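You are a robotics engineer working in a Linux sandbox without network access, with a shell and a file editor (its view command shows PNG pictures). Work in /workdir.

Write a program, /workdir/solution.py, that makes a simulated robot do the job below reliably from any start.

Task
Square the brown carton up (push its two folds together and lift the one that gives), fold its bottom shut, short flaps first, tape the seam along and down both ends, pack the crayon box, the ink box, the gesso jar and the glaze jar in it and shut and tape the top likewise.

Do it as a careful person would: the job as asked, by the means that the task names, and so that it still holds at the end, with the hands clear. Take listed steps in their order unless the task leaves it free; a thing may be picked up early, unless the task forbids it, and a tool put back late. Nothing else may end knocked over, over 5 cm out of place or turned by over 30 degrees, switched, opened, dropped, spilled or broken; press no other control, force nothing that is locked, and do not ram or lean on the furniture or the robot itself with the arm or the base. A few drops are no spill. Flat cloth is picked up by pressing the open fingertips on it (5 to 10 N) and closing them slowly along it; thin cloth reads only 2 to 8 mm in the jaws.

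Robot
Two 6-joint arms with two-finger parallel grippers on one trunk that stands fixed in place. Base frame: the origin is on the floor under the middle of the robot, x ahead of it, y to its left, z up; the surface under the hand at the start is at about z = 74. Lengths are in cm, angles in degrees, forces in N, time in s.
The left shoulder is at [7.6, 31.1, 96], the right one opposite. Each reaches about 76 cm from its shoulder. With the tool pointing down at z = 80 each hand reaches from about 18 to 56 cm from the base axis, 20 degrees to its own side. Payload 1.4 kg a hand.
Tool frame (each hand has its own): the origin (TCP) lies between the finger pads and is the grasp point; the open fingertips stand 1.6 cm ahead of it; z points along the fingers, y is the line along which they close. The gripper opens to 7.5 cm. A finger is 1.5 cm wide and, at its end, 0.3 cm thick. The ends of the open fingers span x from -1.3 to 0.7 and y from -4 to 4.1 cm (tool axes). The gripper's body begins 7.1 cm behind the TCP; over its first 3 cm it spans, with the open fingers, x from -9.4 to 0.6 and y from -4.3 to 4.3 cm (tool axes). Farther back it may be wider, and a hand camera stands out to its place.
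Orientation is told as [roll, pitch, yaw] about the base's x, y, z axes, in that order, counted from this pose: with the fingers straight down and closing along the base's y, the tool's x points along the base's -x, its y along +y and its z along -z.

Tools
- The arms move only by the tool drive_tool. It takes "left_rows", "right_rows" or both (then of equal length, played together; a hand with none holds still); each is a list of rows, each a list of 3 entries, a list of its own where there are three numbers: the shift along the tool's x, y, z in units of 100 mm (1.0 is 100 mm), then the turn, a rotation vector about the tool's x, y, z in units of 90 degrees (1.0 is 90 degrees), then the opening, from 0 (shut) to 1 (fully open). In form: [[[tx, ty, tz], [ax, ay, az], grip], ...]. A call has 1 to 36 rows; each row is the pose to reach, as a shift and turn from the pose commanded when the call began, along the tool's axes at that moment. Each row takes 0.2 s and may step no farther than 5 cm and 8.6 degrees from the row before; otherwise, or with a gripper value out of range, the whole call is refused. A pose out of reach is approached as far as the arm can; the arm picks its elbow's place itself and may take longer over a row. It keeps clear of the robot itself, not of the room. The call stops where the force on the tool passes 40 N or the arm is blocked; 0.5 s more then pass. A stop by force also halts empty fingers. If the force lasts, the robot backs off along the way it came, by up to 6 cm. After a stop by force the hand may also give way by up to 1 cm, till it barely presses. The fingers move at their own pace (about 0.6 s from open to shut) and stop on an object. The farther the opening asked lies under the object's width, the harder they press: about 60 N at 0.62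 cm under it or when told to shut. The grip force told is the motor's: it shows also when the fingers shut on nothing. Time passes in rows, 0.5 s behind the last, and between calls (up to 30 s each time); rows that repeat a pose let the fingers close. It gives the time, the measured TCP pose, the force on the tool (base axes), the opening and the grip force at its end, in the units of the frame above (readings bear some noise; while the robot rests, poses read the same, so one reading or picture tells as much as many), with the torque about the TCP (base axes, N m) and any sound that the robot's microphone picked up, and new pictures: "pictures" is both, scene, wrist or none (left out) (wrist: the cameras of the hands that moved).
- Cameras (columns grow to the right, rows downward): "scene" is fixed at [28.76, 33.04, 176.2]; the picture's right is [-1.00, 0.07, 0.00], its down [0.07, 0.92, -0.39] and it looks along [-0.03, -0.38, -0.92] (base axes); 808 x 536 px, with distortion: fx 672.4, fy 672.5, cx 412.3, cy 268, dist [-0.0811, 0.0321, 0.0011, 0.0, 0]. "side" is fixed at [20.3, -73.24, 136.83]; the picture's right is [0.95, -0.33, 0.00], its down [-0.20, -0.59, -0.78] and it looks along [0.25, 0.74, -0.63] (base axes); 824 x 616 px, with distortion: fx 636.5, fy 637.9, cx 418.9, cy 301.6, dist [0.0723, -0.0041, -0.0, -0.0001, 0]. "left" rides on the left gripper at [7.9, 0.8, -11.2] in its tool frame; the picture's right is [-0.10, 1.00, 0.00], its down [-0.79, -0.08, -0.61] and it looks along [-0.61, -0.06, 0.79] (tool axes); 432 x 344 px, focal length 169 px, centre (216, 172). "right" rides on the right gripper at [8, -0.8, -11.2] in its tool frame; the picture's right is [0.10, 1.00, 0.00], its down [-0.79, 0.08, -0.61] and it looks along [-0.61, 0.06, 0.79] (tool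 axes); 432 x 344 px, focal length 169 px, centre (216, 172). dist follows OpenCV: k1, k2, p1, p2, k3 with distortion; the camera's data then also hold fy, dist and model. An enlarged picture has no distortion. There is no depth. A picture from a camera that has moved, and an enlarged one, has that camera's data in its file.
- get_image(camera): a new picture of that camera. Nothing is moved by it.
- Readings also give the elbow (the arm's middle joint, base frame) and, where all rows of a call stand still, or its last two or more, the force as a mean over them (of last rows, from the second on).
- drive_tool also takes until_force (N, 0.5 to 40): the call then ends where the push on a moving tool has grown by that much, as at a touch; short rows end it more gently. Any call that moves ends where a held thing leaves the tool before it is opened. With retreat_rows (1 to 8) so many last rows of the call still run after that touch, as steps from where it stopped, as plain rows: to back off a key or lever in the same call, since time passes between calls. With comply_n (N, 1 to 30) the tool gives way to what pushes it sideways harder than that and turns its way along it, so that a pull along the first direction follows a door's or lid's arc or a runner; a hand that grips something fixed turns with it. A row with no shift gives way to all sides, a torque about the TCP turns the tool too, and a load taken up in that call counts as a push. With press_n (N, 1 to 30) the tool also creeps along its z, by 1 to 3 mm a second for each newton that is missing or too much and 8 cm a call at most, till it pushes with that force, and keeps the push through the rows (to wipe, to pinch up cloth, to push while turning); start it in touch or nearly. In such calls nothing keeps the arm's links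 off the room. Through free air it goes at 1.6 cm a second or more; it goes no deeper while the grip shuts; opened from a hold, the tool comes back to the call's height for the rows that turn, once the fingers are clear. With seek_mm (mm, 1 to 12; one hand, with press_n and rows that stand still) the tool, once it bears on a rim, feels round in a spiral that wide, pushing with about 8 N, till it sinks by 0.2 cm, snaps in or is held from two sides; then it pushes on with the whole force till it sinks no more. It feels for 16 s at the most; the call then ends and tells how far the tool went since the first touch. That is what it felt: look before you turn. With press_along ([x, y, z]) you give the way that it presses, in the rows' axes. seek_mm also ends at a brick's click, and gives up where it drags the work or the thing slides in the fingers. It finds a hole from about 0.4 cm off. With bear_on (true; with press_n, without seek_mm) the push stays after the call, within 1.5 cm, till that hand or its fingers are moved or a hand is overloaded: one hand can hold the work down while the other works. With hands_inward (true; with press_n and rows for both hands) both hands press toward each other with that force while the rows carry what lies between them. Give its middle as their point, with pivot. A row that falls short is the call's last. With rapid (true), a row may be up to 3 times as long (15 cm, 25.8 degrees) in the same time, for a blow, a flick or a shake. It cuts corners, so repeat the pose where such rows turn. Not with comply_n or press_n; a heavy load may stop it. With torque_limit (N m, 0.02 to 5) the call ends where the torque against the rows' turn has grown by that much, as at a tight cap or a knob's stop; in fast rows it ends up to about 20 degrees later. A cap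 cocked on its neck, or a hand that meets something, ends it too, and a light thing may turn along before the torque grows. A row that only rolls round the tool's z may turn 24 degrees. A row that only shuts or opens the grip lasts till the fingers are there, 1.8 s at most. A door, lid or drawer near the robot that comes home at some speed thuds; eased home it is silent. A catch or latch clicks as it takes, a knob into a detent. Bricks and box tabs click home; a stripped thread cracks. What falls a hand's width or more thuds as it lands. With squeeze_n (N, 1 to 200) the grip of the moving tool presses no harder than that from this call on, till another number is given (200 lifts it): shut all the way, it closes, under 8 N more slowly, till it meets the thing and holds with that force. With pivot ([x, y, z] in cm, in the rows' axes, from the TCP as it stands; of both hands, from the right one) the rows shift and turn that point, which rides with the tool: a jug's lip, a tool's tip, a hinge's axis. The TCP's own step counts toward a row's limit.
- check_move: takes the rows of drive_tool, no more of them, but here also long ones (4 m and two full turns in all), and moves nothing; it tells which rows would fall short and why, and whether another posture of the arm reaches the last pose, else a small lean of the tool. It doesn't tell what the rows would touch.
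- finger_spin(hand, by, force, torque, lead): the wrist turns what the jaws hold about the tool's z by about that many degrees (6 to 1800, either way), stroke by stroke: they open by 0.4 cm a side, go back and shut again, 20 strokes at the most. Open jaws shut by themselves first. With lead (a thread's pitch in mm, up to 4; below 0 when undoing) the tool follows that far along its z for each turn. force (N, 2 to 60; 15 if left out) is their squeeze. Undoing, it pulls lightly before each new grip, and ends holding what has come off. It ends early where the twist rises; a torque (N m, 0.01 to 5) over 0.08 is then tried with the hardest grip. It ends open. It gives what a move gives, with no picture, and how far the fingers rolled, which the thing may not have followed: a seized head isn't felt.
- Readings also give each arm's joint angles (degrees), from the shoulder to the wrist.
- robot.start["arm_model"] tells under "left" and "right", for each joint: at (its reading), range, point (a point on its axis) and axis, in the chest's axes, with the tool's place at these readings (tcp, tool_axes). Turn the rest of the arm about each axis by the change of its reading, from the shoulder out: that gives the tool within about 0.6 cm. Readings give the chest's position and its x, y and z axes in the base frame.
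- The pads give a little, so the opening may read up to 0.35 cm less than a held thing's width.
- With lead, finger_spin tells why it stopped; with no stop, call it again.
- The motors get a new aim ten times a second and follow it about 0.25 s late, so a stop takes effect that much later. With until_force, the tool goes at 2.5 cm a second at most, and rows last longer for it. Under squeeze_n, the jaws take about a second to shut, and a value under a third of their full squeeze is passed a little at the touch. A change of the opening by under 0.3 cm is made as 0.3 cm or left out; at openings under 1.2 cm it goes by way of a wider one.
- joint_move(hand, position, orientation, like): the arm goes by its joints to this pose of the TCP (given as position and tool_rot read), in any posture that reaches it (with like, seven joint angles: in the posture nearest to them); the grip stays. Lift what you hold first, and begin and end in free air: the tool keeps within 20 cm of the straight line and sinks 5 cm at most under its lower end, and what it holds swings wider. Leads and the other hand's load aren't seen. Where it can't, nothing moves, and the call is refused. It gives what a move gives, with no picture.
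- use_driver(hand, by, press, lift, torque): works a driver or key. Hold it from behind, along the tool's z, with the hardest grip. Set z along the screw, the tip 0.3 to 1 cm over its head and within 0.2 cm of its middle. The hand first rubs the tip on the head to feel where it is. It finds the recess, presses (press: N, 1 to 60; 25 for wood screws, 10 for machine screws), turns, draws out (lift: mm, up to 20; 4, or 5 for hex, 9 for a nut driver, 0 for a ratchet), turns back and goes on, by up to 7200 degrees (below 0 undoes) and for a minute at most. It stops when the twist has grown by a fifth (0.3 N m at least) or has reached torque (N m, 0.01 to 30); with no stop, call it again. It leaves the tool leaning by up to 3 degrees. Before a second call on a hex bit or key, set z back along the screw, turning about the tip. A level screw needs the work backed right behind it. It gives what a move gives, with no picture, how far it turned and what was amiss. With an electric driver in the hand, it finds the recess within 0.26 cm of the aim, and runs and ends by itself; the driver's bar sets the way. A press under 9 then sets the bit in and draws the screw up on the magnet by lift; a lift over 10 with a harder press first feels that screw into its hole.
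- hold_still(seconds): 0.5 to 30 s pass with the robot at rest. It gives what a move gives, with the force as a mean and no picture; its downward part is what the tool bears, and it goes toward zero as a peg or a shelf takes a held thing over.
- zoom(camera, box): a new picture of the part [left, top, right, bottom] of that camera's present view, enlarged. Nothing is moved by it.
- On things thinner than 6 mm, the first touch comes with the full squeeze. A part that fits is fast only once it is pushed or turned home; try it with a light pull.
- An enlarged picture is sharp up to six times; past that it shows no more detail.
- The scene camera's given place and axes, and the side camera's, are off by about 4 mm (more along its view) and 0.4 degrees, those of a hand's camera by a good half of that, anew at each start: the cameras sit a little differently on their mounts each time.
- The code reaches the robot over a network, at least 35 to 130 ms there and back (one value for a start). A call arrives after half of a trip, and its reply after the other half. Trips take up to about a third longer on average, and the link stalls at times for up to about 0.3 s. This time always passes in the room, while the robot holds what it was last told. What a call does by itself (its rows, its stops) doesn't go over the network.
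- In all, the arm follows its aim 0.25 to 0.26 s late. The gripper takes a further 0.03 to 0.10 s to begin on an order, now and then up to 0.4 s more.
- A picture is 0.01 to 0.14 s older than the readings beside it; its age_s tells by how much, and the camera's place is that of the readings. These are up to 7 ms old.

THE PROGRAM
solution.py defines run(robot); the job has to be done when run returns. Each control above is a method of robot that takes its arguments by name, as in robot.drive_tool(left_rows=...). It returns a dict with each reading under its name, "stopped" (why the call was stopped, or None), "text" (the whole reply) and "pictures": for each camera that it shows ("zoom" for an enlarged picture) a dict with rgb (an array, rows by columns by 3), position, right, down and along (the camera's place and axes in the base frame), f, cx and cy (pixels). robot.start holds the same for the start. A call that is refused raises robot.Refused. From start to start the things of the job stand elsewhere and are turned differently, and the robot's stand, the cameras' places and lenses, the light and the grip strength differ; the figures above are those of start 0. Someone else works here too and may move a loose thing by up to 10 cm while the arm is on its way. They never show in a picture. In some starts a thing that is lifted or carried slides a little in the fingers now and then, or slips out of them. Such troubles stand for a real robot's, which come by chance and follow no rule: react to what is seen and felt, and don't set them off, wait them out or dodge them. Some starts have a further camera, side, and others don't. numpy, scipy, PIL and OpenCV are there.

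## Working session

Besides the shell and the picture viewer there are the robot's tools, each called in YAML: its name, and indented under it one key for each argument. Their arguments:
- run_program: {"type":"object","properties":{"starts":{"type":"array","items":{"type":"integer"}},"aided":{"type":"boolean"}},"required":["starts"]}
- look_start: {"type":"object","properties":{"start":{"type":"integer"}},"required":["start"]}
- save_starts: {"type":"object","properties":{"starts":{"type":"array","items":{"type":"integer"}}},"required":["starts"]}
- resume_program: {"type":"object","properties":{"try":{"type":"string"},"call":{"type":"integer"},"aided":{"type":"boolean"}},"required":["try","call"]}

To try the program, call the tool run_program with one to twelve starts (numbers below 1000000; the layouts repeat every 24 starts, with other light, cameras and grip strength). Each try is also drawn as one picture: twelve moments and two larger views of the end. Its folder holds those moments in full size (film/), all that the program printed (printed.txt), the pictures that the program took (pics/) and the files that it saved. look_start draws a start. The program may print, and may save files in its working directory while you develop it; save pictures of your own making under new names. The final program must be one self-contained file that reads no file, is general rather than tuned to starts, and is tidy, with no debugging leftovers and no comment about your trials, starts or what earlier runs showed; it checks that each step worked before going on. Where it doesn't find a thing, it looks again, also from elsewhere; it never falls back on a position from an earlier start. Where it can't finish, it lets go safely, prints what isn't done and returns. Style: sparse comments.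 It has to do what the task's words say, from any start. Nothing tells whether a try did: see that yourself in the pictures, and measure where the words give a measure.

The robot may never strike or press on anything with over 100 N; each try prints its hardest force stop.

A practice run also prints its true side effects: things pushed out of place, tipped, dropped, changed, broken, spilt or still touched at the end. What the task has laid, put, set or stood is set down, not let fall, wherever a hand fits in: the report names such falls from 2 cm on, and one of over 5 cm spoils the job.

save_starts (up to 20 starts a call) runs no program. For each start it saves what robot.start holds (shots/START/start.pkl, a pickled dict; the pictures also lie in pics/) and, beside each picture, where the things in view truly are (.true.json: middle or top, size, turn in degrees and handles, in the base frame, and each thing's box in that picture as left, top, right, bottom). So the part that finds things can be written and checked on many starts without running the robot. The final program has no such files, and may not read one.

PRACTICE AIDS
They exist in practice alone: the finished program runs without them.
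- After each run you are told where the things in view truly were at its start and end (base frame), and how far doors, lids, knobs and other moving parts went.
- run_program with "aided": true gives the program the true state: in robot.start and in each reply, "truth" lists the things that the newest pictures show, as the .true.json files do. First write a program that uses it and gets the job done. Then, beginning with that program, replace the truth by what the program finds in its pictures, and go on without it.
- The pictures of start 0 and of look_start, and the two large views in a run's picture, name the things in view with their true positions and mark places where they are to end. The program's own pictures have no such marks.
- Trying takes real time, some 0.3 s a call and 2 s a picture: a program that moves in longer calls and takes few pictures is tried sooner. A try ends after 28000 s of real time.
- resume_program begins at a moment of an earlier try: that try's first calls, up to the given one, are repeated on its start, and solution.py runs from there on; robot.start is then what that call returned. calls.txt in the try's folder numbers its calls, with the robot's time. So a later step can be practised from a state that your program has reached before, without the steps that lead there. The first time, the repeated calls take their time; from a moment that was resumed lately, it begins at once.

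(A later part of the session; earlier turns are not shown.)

```bash
cd /workdir && cat src/e_things.py src/f_bench.py
```

```text
# ---------------------------------------------------------------- the things

class Thing:
    """Something that rests on the table. Its state `x` begins with x, y, yaw and the table's height.

    `width` is what the jaws read on it, `balls` cover it, and `weight` is a force with the point where it acts.
    """

    def __init__(self, name, solids, colour, top, spin, width=0.0, balls=None, weight=(1.0, ZERO)):
        self.name, self.solids, self.colour, self.top, self.spin = name, solids, colour, top, spin
        self.width, self.balls, self.weight = width, balls, weight
        self.length = max((np.ptp(solid.edges[:, 0]) for solid in solids), default=0)
        self.x = np.zeros(4)
        self.steps = [1, 1, spin, 0]

    def frame(self, x=None):
        x = self.x if x is None else x
        return level([x[0], x[1], x[3]], x[2])

    def parts(self, x=None):
        return [(solid, self.frame(x)) for solid in self.solids]

    def shape(self, x=None, screens=()):
        return Shape(self.parts(x), screens)

    def fit(self, views, reach, turn, screens=(), steps=None):
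        """The state near the known one that suits the pictures best, and how well it does."""
        build = lambda x: self.shape(x, screens)
        views = clearest(build(self.x), views, 5)
        x = sweep(build, self.x, views[:3], reach, turn if self.spin else 0, self.spin or 1)
        x = refine(build, x, views, steps or self.steps)
        edge, colour, sight = build(x).quality(views)
        return x, edge * (sight > 0.25) + 0.25 * min(colour, 0)


def box(name, size, colour):
    half = np.array(size) / 2
    balls = beads(half * [-0.6, 0, 1], half * [0.6, 0, 1], half[1], 3)
    return Thing(name, [slab(half * [-1, -1, 0], half * [1, 1, 2], colour, 0.5)], colour, size[2], 10, size[1], balls)


def jar(name, colour):
    return Thing(name, [drum((0, 0), 2.5, 0, 4, colour, 0.5)], colour, 4.0, 0, 5.0, np.array([(0, 0, 2, 2.7)]))


class Leaflet(Thing):
    def __init__(self):
        super().__init__('leaflet', [slab((0, -21, -0.3), (30.2, 21, 0), None, 1.5)], None, 26.2, 3)

    def frame(self, x=None):
        return super().frame(x) @ pose(R=rot(EY, -60))


# The tape gun as it lies, from under the middle of its roll; x runs from the handle toward the roller.
HANDLE, ROLLER, ROLLER_RADIUS = np.array([-12.6, -2.6, 2.8]), np.array([10.55, -6.0, 2.8]), 1.15


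def tape_gun():
    solids = [slab(HANDLE - [6.4, 0.98, 1.55], HANDLE + [6.4, 0.98, 1.7], 'red', 0.7), drum((0, 0), 5.35, 0.4, 5.2, 'tape', 0.7),
              drum((0, 0), 3.77, 0.3, 5.3, 'red', 0.7), drum(ROLLER[:2], ROLLER_RADIUS, 0.35, 5.25, 'dark', 0.5)]
    balls = np.array([(x, -2.6, 2.8, 2.0) for x in (-17.4, -14.6, -11.6, -8.6, -5.6)]
                     + [(3 * cos(a), 3 * sin(a), 2.8, 2.9) for a in range(0, 360, 52)]
                     + [(*p, z, 1.5) for p in ((6.4, -4.1), (6.4, -1.6), (10.3, -5.6)) for z in (1.3, 4.2)] + [(9.4, -3.4, 1.1, 1.1)])
    return Thing('tape gun', solids, 'red', 5.3, 4, 2.0, balls, (4.8, np.array([-2.6, -1.1, 2.8])))


def goods():
    return [box('crayon box', (10.5, 5.0, 2.4), 'blue'), box('ink box', (9.5, 4.5, 3.6), 'red'),
            jar('gesso jar', 'white'), jar('glaze jar', 'yellow')]


LENGTH, WIDTH, HEIGHT, FLAP, BOARD = 22.0, 16.0, 10.1, 8.0, 0.35
FAR, RIGHT, NEAR, LEFT = range(4)
SHORT, LONG = (LEFT, RIGHT), (NEAR, FAR)
WALLS = {size: slab((0, -HEIGHT / 2, 0), (size, HEIGHT / 2, BOARD), 'card', 1.0) for size in (LENGTH, WIDTH)}
FLAPS = {size: slab((0.3, 0, 0), (size - 0.3, FLAP, BOARD), 'card', 1.0) for size in (LENGTH, WIDTH)}


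class Carton(Thing):
    """Its state goes on with the corner's angle (90 is square) and how far each upper flap is folded in.

    While it lies on its side, the flaps that point away from the robot count as the upper ones.
    """

    def __init__(self):
        super().__init__('carton', [], 'card', 1.0, 3)
        self.x = np.array([0, 0, 0, 0, 2.0, 0, 0, 0, 0])
        self.lying, self.lower = True, np.zeros(4)
        self.steps = [1, 1, 3, 0, 4, 0, 0, 0, 0]

    def frame(self, x=None):
        """About its middle: y along it, z through it toward the upper flaps."""
        x = self.x if x is None else x
        if self.lying:
            return super().frame(x) @ pose((BOARD + WIDTH / 2 * sin(x[4])) * EZ, rot(EY, 90))
        return super().frame(x) @ pose((HEIGHT / 2 + max(BOARD, FLAP * cos(self.lower[FAR]))) * EZ)

    def rim(self):
        return self.frame() @ pose(HEIGHT / 2 * EZ)

    def parts(self, x=None):
        x = self.x if x is None else x
        across = np.array([-sin(x[4]), -cos(x[4]), 0]) * WIDTH
        T, start, parts = self.frame(x), (LENGTH * EY - across) / 2, []
        for side, size, up, down in zip((-LENGTH * EY, across, LENGTH * EY, -across), (LENGTH, WIDTH) * 2, x[5:], self.lower):
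            wall = T @ pose(start, np.column_stack([unit(side), -EZ, np.cross(EZ, unit(side))]))
            hinge = HEIGHT / 2 - (BOARD if size == WIDTH else 0)
            parts += [(WALLS[size], wall), (FLAPS[size], wall @ pose([0, hinge, 0], rot(EX, -down))),
                      (FLAPS[size], wall @ pose([size, -hinge, 0], rot(EZ, 180) @ rot(EX, -up)))]
            start = start + side
        return parts

    def bent(self, flaps, angle):
        """Its shape with some upper flaps at another angle."""
        x = self.x.copy()
        x[[5 + flap for flap in flaps]] = angle
        return self.shape(x)

    def scan(self, views, index, values):
        """Sets one angle of the state to whichever of the values suits the pictures best."""
        trials = np.tile(self.x, (len(values), 1))
        trials[:, index] = values
        self.x = max(trials, key=lambda x: self.shape(x).score(views, 0.3)[0])

    def tip_over(self):
        if self.lying:
            self.x[4:], self.lower = [180 - self.x[4], *self.lower], self.x[5:].copy()
        self.lying = not self.lying


# ---------------------------------------------------------------- the bench: what is where

UNSEEN = [Block(np.eye(4), [15, -100, 0], [150, 100, 80]), Block(pose([53, 0, 74], rot(EY, 30)), [0, -60, 0], [20, 25, 34])]
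FOUND = 0.3


def best(options, merit, enough):
    """The first option that is good enough, else the best one, each with its merit before it."""
    found = (-np.inf, None)
    for option in options:
        found = max(found, (merit(option), option), key=lambda entry: entry[0])
        if found[0] >= enough:
            break
    return found


def choose(options, merit, enough, what):
    value, option = best(options, merit, enough)
    if value < -1:
        raise Trouble(f'there is no room or reach to {what}')
    return option


class Touched:
    """A shape that the fingertips may touch, and the rest of the arm not."""

    def __init__(self, shape):
        self.gap = lambda balls: shape.gap(balls[balls[:, 3] > 1.05])


class Bench:
    def __init__(self, robot):
        self.rig = Rig(robot)
        self.carton, self.gun, self.leaflet, self.loose = Carton(), tape_gun(), Leaflet(), goods()
        self.table, self.mat, self.front = 74.0, None, None

    def survey(self):
        views = calibrate(self.rig, UNSEEN)
        votes, grid = colour_plan(views, 'mat', self.table)
        cells = np.argwhere(ndimage.binary_opening(votes > 0.6))[:, ::-1].astype(np.int32)
        if len(cells) < 300:
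            raise Trouble('the mat is not to be seen')
        self.mat = cv2.fillConvexPoly(np.zeros(votes.shape, np.uint8), cv2.convexHull(cells), 1) > 0
        self.front = grid[self.mat][:, 0].min()
        things = [self.carton, self.gun, *self.loose]
        for thing in things:
            self.discover(thing, views)
        self.table = np.median([thing.fit(views, 0, 0, steps=[*thing.steps[:3], 1])[0][3] for thing in things[1:]]) + 0.05
        self.leaflet.x[:2] = self.front + 31, grid[self.mat][:, 1].mean()
        for thing in things + [self.leaflet]:
            thing.x[3] = self.table
        self.leaflet.x, quality = self.leaflet.fit(views, 12, 15)
        if quality < FOUND:
            self.see(self.leaflet)

    def others(self, thing):
        return [other for other in [self.carton, self.gun, *self.loose] if other is not thing and other.x[3]]

    def fit(self, thing, views, reach, turn):
        """Like the thing's own fit, but minding what hides it and where the others are."""
        x, quality = thing.fit(views, reach, turn, self.carton.parts() if self.carton in self.others(thing) else [])
        return x, quality * all(norm(x[:2] - other.x[:2]) > 3 for other in self.others(thing) if other is not self.carton)

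    def discover(self, thing, views):
        """Seeks a thing all over the table, by its colour first."""
        middle = np.array([self.front + 16, -15, self.table])
        for attempt in range(3):
            votes, grid = colour_plan(views, thing.colour, self.table + thing.top)
            for other in self.others(thing):
                votes[(norm(grid[:, :, None] - other.shape().faces[::2, :2]) < 2).any(2)] = 0
            votes = ndimage.uniform_filter(votes * (0.4 + self.mat), (24, 30) if thing is self.carton else 5)
            fits = []
            for _ in range(4):
                thing.x[:4] = *grid.reshape(-1, 2)[votes.argmax()], 0, self.table
                votes[norm(grid - thing.x[:2]) < 7] = 0
                fits.append(self.fit(thing, views, *((7, 60) if thing is self.carton else (3.5, 180))))
                thing.x, quality = max(fits, key=lambda entry: entry[1])
                if quality > 1.5 * FOUND:
                    break
            if quality > FOUND:
                return
            views = views + self.look_round(middle + [0, 25 * (-1) ** attempt, 0], 45, 30 * attempt)
        raise Trouble(f'the {thing.name} is not to be seen')

    def blocks(self, carton=True):
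        """What a travelling hand keeps clear of: the table with all that is low, the leaflet and the carton."""
        if not self.leaflet.x[3]:
            return UNSEEN
        K = self.carton.frame()
        outline = at(inv(K), self.carton.shape().edges)
        blocks = [Block(np.eye(4), [self.front - 3, -100, 0], [150, 100, self.table + 5]), self.board()]
        return blocks + [Block(K, outline.min(0), outline.max(0))] * carton

    def board(self):
        return Block(self.leaflet.frame(), [0, -21, -25], [30.2, 21, 0])

    def neighbours(self, *others):
        """What a working hand keeps clear of."""
        return [self.board()] + [thing.shape() for thing in [self.gun, self.carton, *self.loose] if thing not in others]

    def merit(self, side, poses, blocks, grip=0.0, other=None, load=None):
        """The least room, in cm, that these poses leave to the blocks and to the joints' ends."""
        arm = self.rig.arm[side]
        return min(min(arm.margin(q) / 3 - 1, self.rig.clearance(side, q, blocks, other, grip, load)) for q in map(arm.joints, poses))

    def travel(self, side, T):
        self.rig.travel(side, T, self.blocks())

    def watch(self, side, target, swerve=0, home=None):
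        """Takes a hand to where its camera sees the target past the fingertips, if told so from about the bearing `home`."""
        rig, blocks, other = self.rig, self.blocks(), self.rig.balls(OTHER[side]) + [0, 0, 0, 5]
        if home is None:
            home = bearing(rig.arm[side].base - target) - SIGN[side] * (20 - swerve)
        options = [tool(target + far * rot(EZ, home + turn) @ rot(EY, slant)[:, 2], home + turn + 180, slant - 14, point=rig.mount[side][:3, 3])
                   for turn in (0, 20, -20, 45, -45, 75, -75) for slant in (45, 35, 55, 25) for far in (40, 34, 46)]
        self.travel(side, choose(options, lambda T: self.merit(side, [T], blocks, rig.grip[side], other), 3, 'look'))

    def look(self, target, radius):
        """Pictures from each camera that has the target before it."""
        rig, views = self.rig, []
        for camera, lens in rig.lens.items():
            view = lens.at(rig.camera_pose(camera))
            if (abs(view.pixels(target) / view.size - 0.5) < 0.5).all() and (camera == 'scene' or norm(view.eye - target) < 60):
                views.append(rig.view(camera, target, radius))
        return views or [rig.view('scene')]

    def look_round(self, target, radius, swerve=0):
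        for side in SIGN:
            if self.rig.load[side] is None and norm(self.rig.arm[side].base - target) < 78:
                self.watch(side, target, swerve)
        return self.look(target, radius)

    def see(self, thing, reach=11, views=None):
        """Finds a thing near where it was, if need be from elsewhere. Returns the pictures that showed it."""
        middle = thing.shape().middle
        radius = reach + norm(thing.shape().edges - middle).max() * 0.8
        views = views or self.look(middle, radius)
        for swerve in (0, 40, -30, None):
            x, quality = self.fit(thing, views, reach, 20 if swerve == 0 else 60)
            if quality > FOUND:
                thing.x = x
                return views
            if swerve is not None:
                views = self.look_round(middle, radius + 10, swerve)
        if not thing.colour:
            raise Trouble(f'the {thing.name} is not to be seen')
        self.discover(thing, views + [self.rig.view('scene')])
        return views

    def park(self, *sides):
        for side in sides:
            self.travel(side, PARK[side])

    def hover(self, thing, poses):
        """Takes hands to their poses(), which depend on where the thing is, until it is seen to have stayed there."""
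        for _ in range(4):
            before, aims = thing.frame(), poses()
            for side, T in aims.items():
                self.travel(side, T)
            self.see(thing)
            shift, turn = apart(before, thing.frame())
            if shift < 2 and turn < 10:
                for side, T in poses().items():
                    if np.max(np.array(apart(self.rig.aim(side), T)) / [2, 10]) > 1:
                        self.travel(side, T)
                return
        raise Trouble(f'the {thing.name} does not stay in its place')

    def inspect(self, flaps=(), corner=False):
        """Looks the carton over, with the hands out of the way, and measures the angles named."""
        carton = self.carton
        views = self.look_round(carton.shape().middle, 28)
        if corner:
            fits = []
            for carton.x[4] in (90, 70, 45, 20, 2):
                fits.append(carton.fit(views, 12, 21))
            carton.x = max(fits, key=lambda entry: entry[1])[0]
        for _ in range(2):
            carton.x = carton.fit(views, 9, 21)[0]
            for flap in flaps:
                carton.scan(views, 5 + flap, np.arange(-110, 100, 4))
        self.see(carton, 2, views)
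        return views

    def spots(self, depth, wish=(41, -12), yaws=(0,)):
        """Places (x, y, yaw) near the wish that leave the squared carton room, the best first. `depth` is its size from front to back."""
        others = np.vstack([thing.shape().edges for thing in [self.gun, self.leaflet, *self.loose]])
        others = others[others[:, 2] < self.table + 5.5]

        def worth(p):
            beyond = abs(at(inv(level([*p[:2], 0], p[2])), others)[:, :2]) - np.array([depth, LENGTH + 1]) / 2
            room = (norm(np.maximum(beyond, 0)) + np.minimum(beyond.max(1), 0)).min()
            return 4 * min(room, 2) + 0.6 * min(room, 4.5) + 1.5 * min(p[0] - 7.5 - self.front, 0) - 0.4 * norm(p[:2] - wish)

        places = sorted(np.array(list(product(np.arange(35.0, 54), np.arange(-28.0, -4, 1.5), yaws))), key=worth, reverse=True)
        return [p for p in places[:150] if worth(p) > worth(places[0]) - 5]

    def withdraw(self):
        """Opens the jaws a little and backs empty hands away from what they may touch."""
        rig = self.rig
        for side in SIGN:
            T = rig.tcp(side)
            if rig.load[side] is None and rig.clearance(side, rig.arm[side].joints(T), self.blocks()) < 1:
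                rig.jaws(side, min(1.0, max(rig.grip[side], rig.width(side) / SPAN + 0.15)))
                options = [moved(T, 3 * unit(rise * EZ - T[:3, 2])) for rise in (0.3, 1, 0)]
                rig.glide({side: T}, {side: max(options, key=lambda T: self.merit(side, [T], []))}, cm=1.5)
```

```bash
cd /workdir && cat src/g_fold.py src/h_hold.py
```

```text
# ---------------------------------------------------------------- squaring, turning and folding

# The corner of the shut fingertips that leads when a hand leans outward.
LEAD = {side: np.array([0.6, -0.3 * sign, 1.6]) for side, sign in SIGN.items()}
TIP_CORNER = 0.28
# Card springs back less the longer it has been held bent.
CREASE = 8.0
note = lambda *a: None


class Folder(Bench):
    fold_trim, taped = 0.3, False

    def push(self, side, T, force, point):
        return self.rig.arm[side].pushing(T, (force, point))

    def square(self):
        """Squeezes the two folds together, follows the right one up and bends it well past square."""
        rig, carton = self.rig, self.carton
        first, error = (2.0 if carton.x[4] < 7 else carton.x[4]), dict.fromkeys(SIGN, 0.0)
        left_fold = lambda: level(np.r_[carton.x[:2], self.table], carton.x[2]) @ pose((LENGTH + WIDTH * cos(first)) / 2 * EY)

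        def fold(side, corner):
            if side == 'left':
                return np.array([0, np.interp(corner, [10, 90], [0, 0.3]), np.interp(corner, [70, 105], [0.42, 0.55])])
            wall = WIDTH - np.interp(corner, [20, 60], [0, 0.4])
            return np.array([0, -LENGTH - wall * cos(corner), BOARD + wall * sin(corner) + self.fold_trim])

        def finger(side, W, corner, out, up, stance):
            along, lean, pitch = stance
            lean += np.interp(corner, [70, 105], [0, 42 - lean]) * (side == 'left')
            p = fold(side, corner) + [along, SIGN[side] * out, up + error[side]]
            return W @ pose(p, rot(EX, -SIGN[side] * lean)) @ tool(ZERO, pitch=pitch, point=LEAD[side])

        def choose_stance():
            blocks, places = self.neighbours(carton), ((first, 1, 0), (first, 1, 8), (75, 0, 0))
            room = lambda stance: min(self.merit(side, [finger(side, left_fold(), *place, stance) for place in places], blocks) for side in SIGN)
            return choose([(along, lean, pitch) for lean in (28, 22) for pitch in (23, 35) for along in (0, -2, 2, -4, 4)],
                          room, 0.3, 'take the folds')

        def squeezing(W, corner, most=16.0):
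            diagonal = fold('left', corner) - fold('right', corner)
            moment = min(12 + corner, 70)
            force = min(most, moment * norm(diagonal) / (LENGTH * WIDTH * sin(corner))) * unit(diagonal)
            if corner > 100:
                way = unit(unit(diagonal) + np.interp(corner, [100, 125], [0, 1]) * (np.array([0, 0.3, -1]) - unit(diagonal)))
                force = way * moment / WIDTH / (way @ [0, sin(corner), cos(corner)])
            forces = {'left': -force[1] * EY, 'right': force}
            return {side: self.push(side, finger(side, W, corner, 0, 0, stance), W[:3, :3] @ forces[side], LEAD[side]) for side in SIGN}

        def tip(side):
            return at(inv(W) @ rig.tcp(side), LEAD[side]) - error[side] * EZ

        rig.grip = dict.fromkeys(SIGN, 0.0)
        self.hover(carton, lambda: {side: finger(side, left_fold(), first, 1, 8, choose_stance()) for side in SIGN})
        W, stance = left_fold(), choose_stance()
        beside = lambda out, up: {side: finger(side, W, first, out, up, stance) for side in SIGN}
        rig.glide(beside(1, 3), beside(1, 0.8), cm=1.5)
        low = [side for side in SIGN if fold(side, first)[2] < 2]
        for depth in (0.3, 0.1):
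            sunk = {side: finger(side, W, first, 1, TIP_CORNER - depth - fold(side, first)[2], stance) for side in low}
            rig.glide({side: self.push(side, sunk[side], -3 * EZ, LEAD[side]) for side in low}, cm=0.4, rest=1)
            error.update({side: error[side] + tip(side)[2] - TIP_CORNER for side in low})
            note('touch', error, rig.now['left_contact_force'], rig.now['right_contact_force'])
        rig.glide(beside(1, 0.5))
        trims = rig.settle(beside(0.6, 0), LEAD)
        note('settled', tip('left'), tip('right'), trims)
        rig.glide({side: moved(T, trims[side]) for side, T in beside(-0.8, 0).items()}, cm=0.3, rest=1)
        note('touching', tip('left'), tip('right'))
        W = W @ pose(EY * np.mean([tip(side)[1] - fold(side, first)[1] for side in SIGN]))
        half = max(first, 45)
        corners = [first] + [a for a in (3, 4, 5, 6, 7, 8.5, 10, 13, 16, 20, 24, 28, 32, 36, 40, 45) if a > first]
        opening = [squeezing(W, first, 4)] + [squeezing(W, a, min(16, 9 + a)) for a in corners]
        rig.glide(*opening, cm=0.7, rest=1)
        slack = norm(tip('left') - tip('right')) - norm(fold('left', half) - fold('right', half))
        note('slack', slack)
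        if not -4.5 < slack < 1.4:
            rig.glide(*(opening[::-2] if slack > 0 else []), beside(1.5, 0.5), cm=1)
            self.fold_trim += 0.2 if slack > 0 else -0.25
            raise Trouble('the carton did not give' if slack > 0 else 'a fingertip slipped off its fold')
        x, y, _ = self.spots(2 * FLAP + HEIGHT)[0]
        goal = level([x, min(y + LENGTH / 2, W[1, 3] - 5 * (first < 45)), self.table])
        carton.x[:5] = x, goal[1, 3] - LENGTH / 2, 0, self.table, 90
        rig.glide(*[squeezing(moved(blend(W, goal, s), 0.6 * EZ), half) for s in np.linspace(0, 1, 8)], cm=1, deg=3)
        rig.glide(*[squeezing(goal, a) for a in np.linspace(half, 105, 24)], cm=1, rest=1)
        rig.glide(*[{'left': finger('left', goal, 105, out, up, stance)} for out, up in ((0.5, 0.3), (5, 5), (10, 9))], cm=1.5)
        rig.glide(*[{'right': squeezing(goal, a)['right']} for a in np.linspace(105, 135, 14)], cm=1)
        rig.wait(CREASE)
        back = [blend(finger('right', goal, a, 0, 0, stance), squeezing(goal, a)['right'], (a - 85) / 75) for a in np.linspace(135, 85, 16)]
        rig.glide(*[{'right': T} for T in back + [finger('right', goal, 75, 2, 2, stance)]], cm=1.2)

    def turn(self, goals, tipping):
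        """Takes the carton between two fingertips to one of the goals (x, y, yaw), if told so tipping it away from the robot."""
        rig, carton = self.rig, self.carton
        outline = at(inv(carton.frame()), carton.shape().edges)
        balance = (cos(carton.x[5:]).mean() - cos(carton.lower).mean()) * 1.25 * EZ
        hold = balance if not tipping else balance - 4.2 * carton.frame()[:3, :3].T @ rot(EZ, carton.x[2]) @ EX
        squeeze, blocks = 7, self.neighbours(carton)

        def hand(side, goal, stance, s, out, lift, force=0.0):
            (pitch, last_pitch), lean, swing = stance
            x, y, yaw = carton.x[:3] + s * (goal - carton.x[:3])
            R = rot(EZ, yaw) @ rot(EY, 90 * s * tipping) @ rot(EZ, -carton.x[2]) @ carton.frame()[:3, :3]
            K, sign = pose([x, y, self.table - (outline @ R[2]).min() + lift], R), SIGN[side]
            # Set a little askew, the fingertips keep an untaped carton from folding flat again.
            p = hold + sign * np.array([0.5 * (not self.taped), LENGTH / 2 + BOARD + out, 0])
            T = tool(at(K, p), yaw * (1 - swing), pitch + s * (last_pitch - pitch), -sign * lean, sign * 12, LEAD[side])
            return self.push(side, T, -sign * force * R[:, 1], LEAD[side])

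        def stance(side, goal):
            pitches = [(62, -5), (62, 5), (55, 5), (70, 15), (62, 20), (62, 30)] if tipping else [(30, 30), (45, 45), (15, 15), (45, 20), (20, 45)]
            places = [(0, 4, 4), (0, 3, 0), (1, 3, 0)] + [(s, 0, 0.7, squeeze) for s in np.linspace(0, 1, 5)]
            room = lambda stance: self.merit(side, [hand(side, goal, stance, *place) for place in places], blocks)
            return best(product(pitches, (40, 33, 48), (0, 0.4)), room, 0.7)

        rig.grip = dict.fromkeys(SIGN, 0.0)
        goal = choose(goals[:24:2], lambda goal: min(stance(side, goal)[0] for side in SIGN), 0.7, 'take the carton')
        self.hover(carton, lambda: {side: hand(side, goal, stance(side, goal)[1], 0, 4, 4) for side in SIGN})
        stances = {side: stance(side, goal)[1] for side in SIGN}
        note('stances', goal, *stances.values())
        hands = lambda *where: {side: hand(side, goal, stances[side], *where) for side in SIGN}
        rig.glide(hands(0, 2.5, 0), cm=1.5)
        rig.glide(hands(0, 0, 0), hands(0, 0, 0, squeeze), cm=0.6, rest=1)
        if abs(norm(np.subtract(*[at(rig.tcp(side), LEAD[side]) for side in SIGN])) - LENGTH) > 2.2:
            raise Trouble('the fingertips missed the carton')
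        way = [hands(s, 0, min(0.7, 7 * s) * tipping, squeeze) for s in np.linspace(0, 1, 17)[1:]]
        end = [hands(1, 0, -0.2, squeeze), hands(1, 0, 0), hands(1, 3, 0)]
        carton.x[:3] = goal
        if tipping:
            carton.tip_over()
        rig.glide(*way, cm=1.2, deg=4)
        rig.glide(*end[:2], cm=0.5)
        rig.glide(*end[2:], cm=1)

    def fold_short_flaps(self):
        """Bends both short flaps in at once, so that the carton stays put, and far enough for them to stay there."""
        rig, carton = self.rig, self.carton
        first, last, rest = min(carton.x[5 + flap] for flap in SHORT), 122, 70

        def finger(side, stance, angle, off=0.0, up=0.0, force=0.0):
            sign, rim = SIGN[side], carton.rim()
            pitch, lean, across = stance
            lean += np.interp(angle, [-40, 0, 120], [30, 15, 0])
            along, normal = np.array([0, -sign * sin(angle), cos(angle)]), np.array([0, sign * cos(angle), sin(angle)])
            point = TIP + 0.6 * max(sin(angle), 0) * EX
            p = [across, sign * LENGTH / 2, up - BOARD] + 6.3 * along + (BOARD + off) * normal
            return self.push(side, rim @ tool(p, 0, pitch, -sign * lean, point=point), -force * rim[:3, :3] @ normal, point)

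        def stance(side):
            blocks = self.neighbours(carton)
            shapes = {a: blocks + [Touched(carton.bent(SHORT, a))] for a in np.linspace(0, last, 4)}
            room = lambda stance: min(self.merit(side, [finger(side, stance, first, 4), finger(side, stance, rest - 20, 0, 6)], blocks),
                                      *(self.merit(side, [finger(side, stance, a)], shapes[a]) for a in shapes))
            return choose(product((30, 22, 38, 46), (17, 25, 33), (1, 2.5, -0.5)), room, 0.4, 'bend the short flaps')

        rig.grip = dict.fromkeys(SIGN, 0.0)
        self.hover(carton, lambda: {side: finger(side, stance(side), first, 4) for side in SIGN})
        stances = {side: stance(side) for side in SIGN}
        note('stances', *stances.values())
        fingers = lambda *where: {side: finger(side, stances[side], *where) for side in SIGN}
        sweep = [fingers(a, 0, 0, min(0.04 * (a - first), 3)) for a in np.arange(last, first, -8)[::-1]]
        rig.glide(fingers(first, 4), *sweep, cm=1.2)
        rig.wait(CREASE)
        rig.glide(*[fingers(a) for a in np.linspace(last, rest - 20, 5)[1:]], fingers(rest - 20, 0, 6), cm=1.5)
        carton.x[[5 + flap for flap in SHORT]] = rest

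    def flap_pinch(self, rim, flap, angle, out=0.0):
        """The left hand round the left end of a long flap."""
        sign = 1 if flap == FAR else -1
        F = rim @ pose([sign * (WIDTH - BOARD) / 2, 0, 0], rot(EY, -sign * angle))
        return F @ pose([0, 9 + out, 5.5], rot(EX, 20 if flap == FAR else 10) @ axes(-EY, -EZ)) @ pose(-TIP)

    def fold_long_flap(self, flap, goal=None):
        """Bends a long flap in over the short ones; with a goal (x, y, yaw), then draws the carton there by it."""
        rig, carton = self.rig, self.carton
        first = carton.x[5 + flap]
        pinch = lambda angle, out=0.0: {'left': self.flap_pinch(carton.rim(), flap, angle, out)}
        holder = lambda back: {'right': carton.rim() @ tool([2.3, 0, -1.2], 0, 28, point=TIP + [0.6, 0, back])}
        holding = max(carton.x[5 + FAR], carton.x[5 + NEAR]) < 25
        rig.grip = {'left': 0.5, 'right': 1.0}
        self.hover(carton, lambda: {**pinch(first, 6), **(holder(11.5) if holding else {})})
        rig.glide(pinch(first), cm=1.5)
        if not 0.05 < rig.jaws('left', 0.0, squeeze_n=40) < 0.9:
            raise Trouble('the fingers missed the flap')
        if holding:
            rig.glide(holder(6), cm=2)
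            rig.glide(holder(0), cm=0.7)
            rig.glide(*map(pinch, np.linspace(first, 47, 8)), cm=0.7)
            rig.glide(holder(13), cm=2)
        rig.glide(*map(pinch, np.linspace(47 if holding else first, 78, 8)), cm=0.7)
        rig.wait(CREASE)
        rig.glide(*map(pinch, np.linspace(78, 42, 6)), cm=0.8)
        carton.x[5 + flap] = 42
        if goal is not None:
            stations, start = [], carton.x[:3].copy()
            for s in np.linspace(0, 1, 9):
                carton.x[:3] = start + s * (goal - start)
                stations.append(pinch(42))
            rig.glide(*stations, cm=1.2, deg=3, rest=1)
        rig.jaws('left', 0.3)
        rig.glide(pinch(42, 6), cm=1.5)


# ---------------------------------------------------------------- picking up and setting down

def backed(T):
    """The pose from which a grip is approached."""
    return moved(T, 4 * EZ - 4 * T[:3, 2])


class Handler(Folder):
    def __init__(self, robot):
        super().__init__(robot)
        self.held = {}

    def opening(self, thing):
        return min(1.0, (thing.width + 3.2) / SPAN)

    def grip_room(self, side, thing, grip, blocks, x=None):
        T = thing.frame(x) @ grip
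        return self.merit(side, [T, backed(T), moved(T, 8 * EZ)], blocks, self.opening(thing))

    def hold(self, side, thing, grip):
        self.held[side] = thing, grip
        self.rig.load[side] = carried(inv(grip), thing.balls)
        self.rig.weight[side] = thing.weight[0] * EZ, at(inv(grip), thing.weight[1])

    def unload(self, side):
        self.held.pop(side, None)
        self.rig.load[side], self.rig.weight[side] = None, (ZERO, ZERO)

    def holds(self, side):
        return side in self.held and self.rig.width(side) > self.held[side][0].width - 1.2

    def check_hold(self, side):
        if not self.holds(side):
            raise Trouble(f'the {self.held[side][0].name} slipped out of the fingers')

    def grasp(self, side, thing, pick_grip):
        """Shuts the jaws on a thing; pick_grip() gives the hand's pose in its frame, for where it is now."""
        rig = self.rig
        self.park(OTHER[side])
        rig.grip[side] = self.opening(thing)
        self.hover(thing, lambda: {side: backed(thing.frame() @ pick_grip())})
        grip = pick_grip()
        T = thing.frame() @ grip
        rig.glide({side: backed(T)}, {side: moved(T, 2.5 * EZ)}, cm=1.5, rest=1)
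        rig.settle({side: T}, {side: TIP}, 0.15)
        if not -0.7 < rig.jaws(side, 0.0, squeeze_n=200 if thing is self.gun else 45) - thing.width < 0.9:
            raise Trouble(f'the fingers missed the {thing.name}')
        self.hold(side, thing, grip)
        return grip

    def lift(self, side):
        T = self.rig.aim(side)
        self.rig.glide({side: moved(T, 2 * EZ)}, cm=0.4, deg=2, rest=1)
        self.check_hold(side)
        self.rig.glide({side: moved(T, 8 * EZ)}, cm=1.5)
        self.check_hold(side)

    def let_go(self, side, opening):
        self.unload(side)
        self.rig.glide({side: self.rig.tcp(side)}, rest=1)
        self.rig.jaws(side, opening)

    def set_down(self, side, x=None):
        """Sets what the hand holds on the table, by default where it came from."""
        rig, (thing, grip) = self.rig, self.held[side]
        T = thing.frame(x) @ grip
        self.travel(side, moved(T, 8 * EZ))
        rig.glide({side: moved(T, 2 * EZ)}, cm=1.5)
        self.check_hold(side)
        rig.glide({side: moved(T, -0.3 * EZ)}, cm=0.4, rest=1)
        self.let_go(side, self.opening(thing))
        thing.x = thing.x if x is None else x.copy()
        rig.glide({side: moved(T, 3 * EZ)}, {side: backed(T)}, cm=1.5)

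    def recover(self):
        """Frees both hands and backs them away from what they may touch."""
        for side in list(self.held):
            if not self.holds(side):
                self.unload(side)
        self.withdraw()
        for side in list(self.held):
            self.set_down(side)
```

```bash
cd /workdir && cat src/i_tape.py src/j_pack.py src/k_job.py
```

```text
# ---------------------------------------------------------------- taping

# The hand on the gun's handle: the grip to turn it on the table, and the grip to work with.
TURNING = tool(HANDLE + [3.5, 0, -0.5], pitch=20)
WORKING = pose(HANDLE + [3.5, 0, -0.7], axes([sin(25), 0, -cos(25)], EX))
# Where the roller's middle runs, from the middle of the seam, and how hard it has to press for the tape to stick.
END, TOP, LOW, PRESS = LENGTH / 2 + BOARD + ROLLER_RADIUS, BOARD + ROLLER_RADIUS, -7.0, 5.0
HEEL = TIP + 0.6 * EX


class Taper(Handler):
    gun_home = None

    def slide_gun(self, pick_goal):
        """Turns the gun on the table, for the wrist cannot take the working grip the way it lies."""
        rig, gun = self.rig, self.gun
        self.grasp('right', gun, lambda: TURNING)
        if self.gun_home is None:
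            self.gun_home = gun.x.copy()
        goal = pick_goal()
        ends = [gun.frame() @ TURNING, gun.frame(goal) @ TURNING]
        rig.glide(*[{'right': moved(T, 0.2 * EZ)} for T in ends], {'right': ends[1]}, cm=1, deg=4)
        gun.x = goal.copy()
        self.let_go('right', self.opening(gun))
        rig.glide({'right': moved(ends[1], 3 * EZ)}, {'right': backed(ends[1])}, cm=1.5)

    def gun_dock(self):
        gun, others = self.gun, [self.board()] + [thing.shape() for thing in self.loose]
        others.append(Block(self.carton.frame(), [-10, -13, -20], [10, 13, 20]))
        pivot = at(gun.frame(self.gun_home), TURNING[:3, 3])

        def dock(dx, dy, yaw):
            return np.array([*(pivot + [dx, dy, 0] - rot(EZ, yaw) @ TURNING[:3, 3])[:2], yaw, self.table])

        def room(x):
            G = gun.frame(x)
            return min(*(self.grip_room('right', gun, grip, others, x) for grip in (TURNING, WORKING)), at(G, HANDLE)[0] - self.front - 2,
                       *(block.gap(carried(G, gun.balls)) - 1 for block in others))

        docks = [dock(dx, dy, yaw) for dx in (-4, -7, -10, -13, -16, 0) for dy in (0, 3, -3) for yaw in (42, 48, 55, 62)]
        return choose(docks, room, 1.2, 'turn the tape gun')

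    def take_gun(self):
        if self.gun_home is None or self.grip_room('right', self.gun, WORKING, self.neighbours(self.gun)) < 0:
            self.slide_gun(self.gun_dock)
        self.grasp('right', self.gun, lambda: WORKING)
        self.lift('right')

    def gauge_gun(self):
        """Measures how the gun sits in the hand, as the cameras see it."""
        T, (gun, grip) = self.rig.tcp('right'), self.held['right']
        place = lambda x: T @ nudge([0, 0, 0, 0, x[6], 0]) @ inv(grip) @ nudge(x[:6])
        build = lambda x: Shape([(solid, place(x)) for solid in gun.solids], self.carton.parts())
        views = self.look(place(np.zeros(7))[:3, 3], 20)
        x = refine(build, np.zeros(7), views, [1, 1, 1, 3, 3, 3, 4], (0.8, 0.4, 0.2, 0.1))
        note('gauge', x, np.array(build(x).quality(views)), len(views))
        if build(x).quality(views)[0] < FOUND:
            raise Trouble('the tape gun is not seen in the hand')
        self.hold('right', gun, inv(place(x)) @ T)

    def roller(self, rim, grip, y, z, lean, force=(0, 0)):
        """The right hand with the roller at y, z from the middle of the seam, the handle leaning the way of the tape."""
        T = rim @ pose([0, y, z], rot(EX, -lean) @ axes(-EX, -EZ)) @ pose(-ROLLER) @ grip
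        return self.push('right', T, rim[:3, 1:3] @ force, at(inv(grip), ROLLER))

    def astride(self, rim, z, force=0.0):
        """The open left hand on both long flaps."""
        return self.push('left', rim @ tool([0, 5 + 0.4 * max(z - 7, 0), z], -90, 55, point=HEEL), -force * EZ, HEEL)

    def aside(self, rim, z, force=0.0):
        """The shut left hand on the carton's far left corner, out of the gun's way."""
        return self.push('left', rim @ tool([6.5, 8, z], -140, 50, twist=-30, point=HEEL), -force * EZ, HEEL)

    def taping_spot(self):
        load, blocks = carried(inv(WORKING), self.gun.balls), self.neighbours(self.carton, self.gun)
        stations = [(-END - 5, LOW, 0), (-END, LOW, 0, (PRESS, 0)), (END + 1.6, TOP, 55), (END, LOW, 55, (-PRESS, 0)), (END + 10, LOW, 5)]

        def room(spot):
            rim = self.carton.frame(np.r_[spot, self.carton.x[3:]]) @ pose(HEIGHT / 2 * EZ)
            lefts = [self.astride(rim, 11), self.astride(rim, 0, 18), self.aside(rim, 3), self.aside(rim, 0, 22), self.flap_pinch(rim, FAR, 42)]
            return min(self.merit('left', lefts, blocks),
                       self.merit('right', [self.roller(rim, WORKING, *station) for station in stations], blocks, 0.3, load=load))

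        return choose(self.spots(WIDTH + 1, yaws=(45, 40, 35)), room, 0.7, 'tape the carton')

    def tape(self):
        """Runs tape up the right end, along the seam and down the left end, while the left hand holds the carton down."""
        rig, carton = self.rig, self.carton
        roller = lambda *where: {'right': self.roller(carton.rim(), self.held['right'][1], *where)}
        astride = lambda *where: {'left': self.astride(carton.rim(), *where)}
        aside = lambda *where: {'left': self.aside(carton.rim(), *where)}
        roller_is = lambda: at(inv(carton.rim()) @ rig.tcp('right') @ inv(self.held['right'][1]), ROLLER)[1:]

        def bear_down(hand, force):
            rig.glide(hand(3), cm=1.5)
            rig.glide(hand(2, 3), hand(BOARD, force), cm=0.7, rest=1)
            note('hold', at(inv(carton.rim()) @ rig.tcp('left'), HEEL))
            if abs(at(inv(carton.rim()) @ rig.tcp('left'), HEEL)[2]) > 1:
                raise Trouble('the left hand does not bear on the flaps')

        def set_roller(y, z, lean, force):
            rig.glide(roller(y, z, lean), roller(y, z, lean, force), cm=0.5, deg=2, rest=2)
            note('set', roller_is())
            if norm(roller_is() - (y, z)) > 2.2:
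                raise Trouble('the roller does not bear on the carton')
            return roller_is()

        def roll(*stations):
            rig.glide(*[roller(*station) for station in stations], cm=0.6, deg=2.5, rest=1)
            note('rolled', roller_is(), rig.heard)
            self.check_hold('right')
            if 'rip' not in rig.heard:
                raise Trouble('the tape does not stick')

        self.take_gun()
        rig.grip['left'] = 1.0
        self.hover(carton, lambda: {**astride(11), **roller(-END - 5, LOW, 0)})
        self.gauge_gun()
        rig.glide(astride(7), cm=1.5)
        bear_down(astride, 18)
        try:
            rig.glide(roller(-END - 1.5, LOW, 0), cm=1.5)
            y = set_roller(-END, LOW, 0, (PRESS, 0))[0]
            roll((y, LOW, 0, (PRESS, 0)), (y, -0.7, 0, (PRESS, 0)))
            rig.glide(roller(y, 0, 0, (1.5, 0)), roller(y, TOP + 0.3, 0), roller(-LENGTH / 2 + 1, TOP + 0.6, 0), cm=0.6, deg=2)
            z = set_roller(-LENGTH / 2 + 1, TOP, 0, (0, -PRESS))[1]
            roll((-3, z, 0, (0.5, -PRESS)))
            rig.glide(astride(BOARD), astride(3), cm=1.5)
            rig.grip['left'] = 0.0
            bear_down(aside, 22)
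            roll((4, z, 30, (0.5, -PRESS)), (LENGTH / 2 - 1, z, 55, (0.5, -PRESS)))
            rig.glide(roller(LENGTH / 2, z, 55, (0.5, -1)), roller(END + 1.6, z, 55), roller(END + 1.6, -2, 55), cm=0.6, deg=2, rest=2)
            y = set_roller(END, -2, 55, (-PRESS, -0.5))[0]
            roll((y, -2, 55, (-PRESS, -0.5)), (y, LOW, 55, (-PRESS, -0.5)))
            for out in range(0, 13, 2):
                rig.glide(roller(END + out, LOW, max(55 - 5 * out, 0)), cm=0.7, deg=3)
                if 'snap' in rig.heard:
                    break
            note('cut', out, rig.heard)
            carton.x[5:] = 90
        finally:
            self.leave_carton(roller_is()[0])
        self.set_down('right')

    def leave_carton(self, y):
        """Takes the gun off whichever face it is on, so far that the tape is cut, and lifts the left hand."""
        rig, rim = self.rig, self.carton.rim()
        T = rig.tcp('right')
        away = moved(T, rim[:3, 1] * np.sign(y) * np.clip(END + 2 - abs(y), 0, 2) * (abs(y) > LENGTH / 2))
        rig.glide({'right': T}, {'right': away}, cm=1)
        rig.glide({'left': rig.tcp('left')}, {'left': moved(rig.tcp('left'), 4 * EZ)}, cm=1.5)
        self.park('left')
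        roller_z = at(inv(rim) @ T @ inv(self.held['right'][1]), ROLLER)[2]
        rig.glide({'right': moved(away, (4 - roller_z) * EZ)}, {'right': self.roller(rim, self.held['right'][1], 0, 10, 10)}, cm=2)


# ---------------------------------------------------------------- packing

# The middle of what the pads hold a low thing by.
PAD = np.array([-0.3, 0, 0.6])
# For each thing its end of the carton, its row and the pitches of the hand that suit. The hand is nearly as long
# as the opening, so its pitch decides how far from the end the fingers come down.
SLOTS = {'crayon box': (1, 2.8, (25, 35, 15, 42)), 'ink box': (1, -3.0, (25, 35, 15, 42)),
         'gesso jar': (-1, 3.0, (18, 24, 12)), 'glaze jar': (-1, -3.0, (35, 39, 30))}
ENTRY = HEIGHT + FLAP + 1.7


def from_middle(pitch):
    return 1.45 + 0.15 * pitch


def grip_on(thing, heading, pitch, ahead=0.0, roll=0.0, skew=0.0):
    return level(ZERO, heading) @ tool([ahead, 0, max(1.85, thing.top - 1.1)], skew, pitch, roll, point=PAD)


def headings(thing):
    return (0, 180) if thing.spin else range(0, 360, 20)


class Packer(Taper):
    def slot(self, thing, pitch, up, row_share=1.0, back=0.0, x=None):
        """The right hand with the thing at a height over its place in the carton."""
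        end, row, _ = SLOTS[thing.name]
        floor = Thing.frame(self.carton, x) @ pose(2 * BOARD * EZ)
        place = level([row * row_share, end * (from_middle(pitch) - back), up], 90 * end)
        return floor @ place @ grip_on(thing, 0, pitch, roll=-8 * end * np.sign(row) * row_share)

    def packing_spots(self):
        def room(spot):
            x = np.r_[spot, self.table]
            return self.merit('right', [self.slot(thing, SLOTS[thing.name][2][0], *where, x=x) for thing in self.loose for where in ((0, 1), (ENTRY, 0))], [])

        spots = self.spots(WIDTH + 1, (38, -21), (10, 15, 20, 25))
        return sorted(spots, key=lambda spot: max(1.5 - room(spot), 0))

    def packing_grip(self, thing, blocks, x=None):
        """The room that the best grip to pack a thing with leaves, and that grip's heading and pitch."""
        ahead = lambda pitch: (from_middle(pitch) + thing.length / 2 + 0.7 - LENGTH / 2) * bool(thing.spin)
        options = [(heading, pitch, ahead(pitch)) for pitch in SLOTS[thing.name][2] for heading in headings(thing)]
        return best(options, lambda option: self.grip_room('right', thing, grip_on(thing, *option), blocks, x), 1.5)

    def bring_nearer(self, thing):
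        """The left hand moves a thing to where the right one can take it."""
        blocks = self.neighbours(thing)
        reaches = [(0, 0, 0)] + bool(thing.spin) * list(product((0, -3), (0, 14, -14), (0, 25, -25)))
        options = [(heading, pitch, *reach) for reach in reaches for pitch in (20, 35, 5, 48) for heading in headings(thing)]
        pick = lambda: choose(options, lambda option: self.grip_room('left', thing, grip_on(thing, *option), blocks), 1, f'take the {thing.name}')
        self.grasp('left', thing, lambda: grip_on(thing, *pick()))
        # The jaws have turned the thing square to themselves.
        heading, pitch, ahead, roll, skew = pick()
        grip = grip_on(thing, heading, pitch, ahead, roll)
        thing.x[2] += skew
        self.hold('left', thing, grip)
        self.lift('left')

        def room(x):
            free = min(block.gap(carried(thing.frame(x), thing.balls)) for block in blocks) - 1
            free = min(free, self.grip_room('left', thing, grip, blocks, x)) if free > 0 else free - 2
            return min(free, self.packing_grip(thing, blocks, x)[0]) if free > 0 else free - 2

        places = sorted(product(self.front + np.arange(2, 26, 3), np.arange(-6, 26, 3)), key=lambda p: norm(np.subtract(p, (40, 4))))
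        turns = [yaw - heading for yaw in ((30, -120, 10, -100, 50, -140) if thing.spin else (-40, -80, 0))]
        self.set_down('left', choose([np.array([*p, turn, self.table]) for p in places for turn in turns], room, 1.2, f'move the {thing.name}'))

    def pack(self, thing):
        rig, carton = self.rig, self.carton
        plan = lambda: self.packing_grip(thing, self.neighbours(thing))
        self.see(thing)
        for _ in range(2):
            if plan()[0] < 0.6:
                self.bring_nearer(thing)

        def pick_grip():
            room, option = plan()
            if room < -0.3:
                raise Trouble(f'the {thing.name} is out of reach')
            return grip_on(thing, *option)

        self.grasp('right', thing, pick_grip)
        pitch = plan()[1][1]
        slot = lambda *where: {'right': self.slot(thing, pitch, *where)}
        self.lift('right')
        self.hover(carton, lambda: slot(ENTRY, 0, 1.5))
        self.check_hold('right')
        way = [(ENTRY, 0, 1.5), (ENTRY - 2.5, 0, 1.5), (ENTRY - 4, 0), (ENTRY - 8, 0.2), (8, 0.4), (4.5, 1), (2, 1), (0.2, 1)]
        done = 1
        try:
            for done in range(2, len(way) + 1):
                rig.glide(slot(*way[done - 2]), slot(*way[done - 1]), cm=0.8, deg=3, rest=1)
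                lag = rig.tcp('right')[2, 3] - rig.aim('right')[2, 3]
                note('down', way[done - 1], at(inv(rig.aim('right')) @ rig.tcp('right'), PAD) - PAD, lag, rig.width('right'))
                if lag > 1.3 and done < len(way):
                    raise Trouble(f'the {thing.name} does not go into the carton')
            self.let_go('right', (thing.width + 1.1) / SPAN)
            self.loose.remove(thing)
        finally:
            rig.glide(*[slot(*where) for where in way[:done][::-1]], cm=1.3)


# ---------------------------------------------------------------- the job

class Job(Packer):
    def achieve(self, act, done, tries=3):
        """Repeats an action until a look shows that it has worked."""
        for _ in range(tries):
            try:
                act()
            except Trouble as trouble:
                print(f'Trying again: {trouble}.')
                self.recover()
            if done():
                return
        raise Trouble('it did not work in several tries')

    def square_up(self):
        def done():
            self.inspect(corner=True)
            return abs(self.carton.x[4] - 90) < 8
        self.achieve(self.square, done)

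    def tip(self, spots=None):
        carton = self.carton
        depth = WIDTH + 1 if carton.lying else 2 * FLAP + HEIGHT
        lying = carton.lying

        def done():
            self.inspect()
            return carton.lying != lying
        self.achieve(lambda: self.turn(spots() if spots else self.spots(depth), True), done)

    def straighten(self):
        def done():
            self.inspect()
            return abs(self.carton.x[2]) < 12
        self.achieve(lambda: self.turn(self.spots(WIDTH + 1), False), done)

    def stand_up(self):
        self.tip(self.packing_spots)

    def short_flaps(self):
        def done():
            self.inspect(SHORT)
            return min(self.carton.x[5 + flap] for flap in SHORT) > 50
        self.achieve(self.fold_short_flaps, done)

    def near_flap(self):
        def done():
            self.inspect(LONG)
            return self.carton.x[5 + NEAR] > 30
        self.achieve(lambda: self.fold_long_flap(NEAR), done)

    def far_flap(self):
        def done():
            self.inspect(LONG)
            return self.carton.x[5 + FAR] > 30
        self.achieve(lambda: self.fold_long_flap(FAR, self.taping_spot()), done)

    def seal(self):
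        def done():
            self.inspect(LONG)
            return min(self.carton.x[5 + flap] for flap in LONG) > 80
        self.achieve(self.tape, done)
        self.taped = True

    def pack_next(self):
        thing = self.loose[0]
        self.achieve(lambda: self.pack(thing), lambda: thing not in self.loose)

    def return_gun(self):
        def done():
            self.see(self.gun)
            shift, turn = apart(self.gun.frame(), self.gun.frame(self.gun_home))
            return shift < 2 and turn < 10
        self.achieve(lambda: self.slide_gun(lambda: self.gun_home), done)
        self.park(*SIGN)


STEPS = [('find the things', Job.survey), ('square the carton up', Job.square_up), ('turn its bottom up', Job.tip),
         ('fold the short bottom flaps', Job.short_flaps), ('fold the near bottom flap', Job.near_flap), ('fold the far bottom flap', Job.far_flap),
         ('tape the bottom', Job.seal), ('set the carton straight', Job.straighten), ('lay it on its side', Job.tip), ('stand it up', Job.stand_up),
         *[(f'pack the {name}', Job.pack_next) for name in SLOTS],
         ('fold the short top flaps', Job.short_flaps), ('fold the near top flap', Job.near_flap), ('fold the far top flap', Job.far_flap),
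         ('tape the top', Job.seal), ('put the tape gun back', Job.return_gun)]
```

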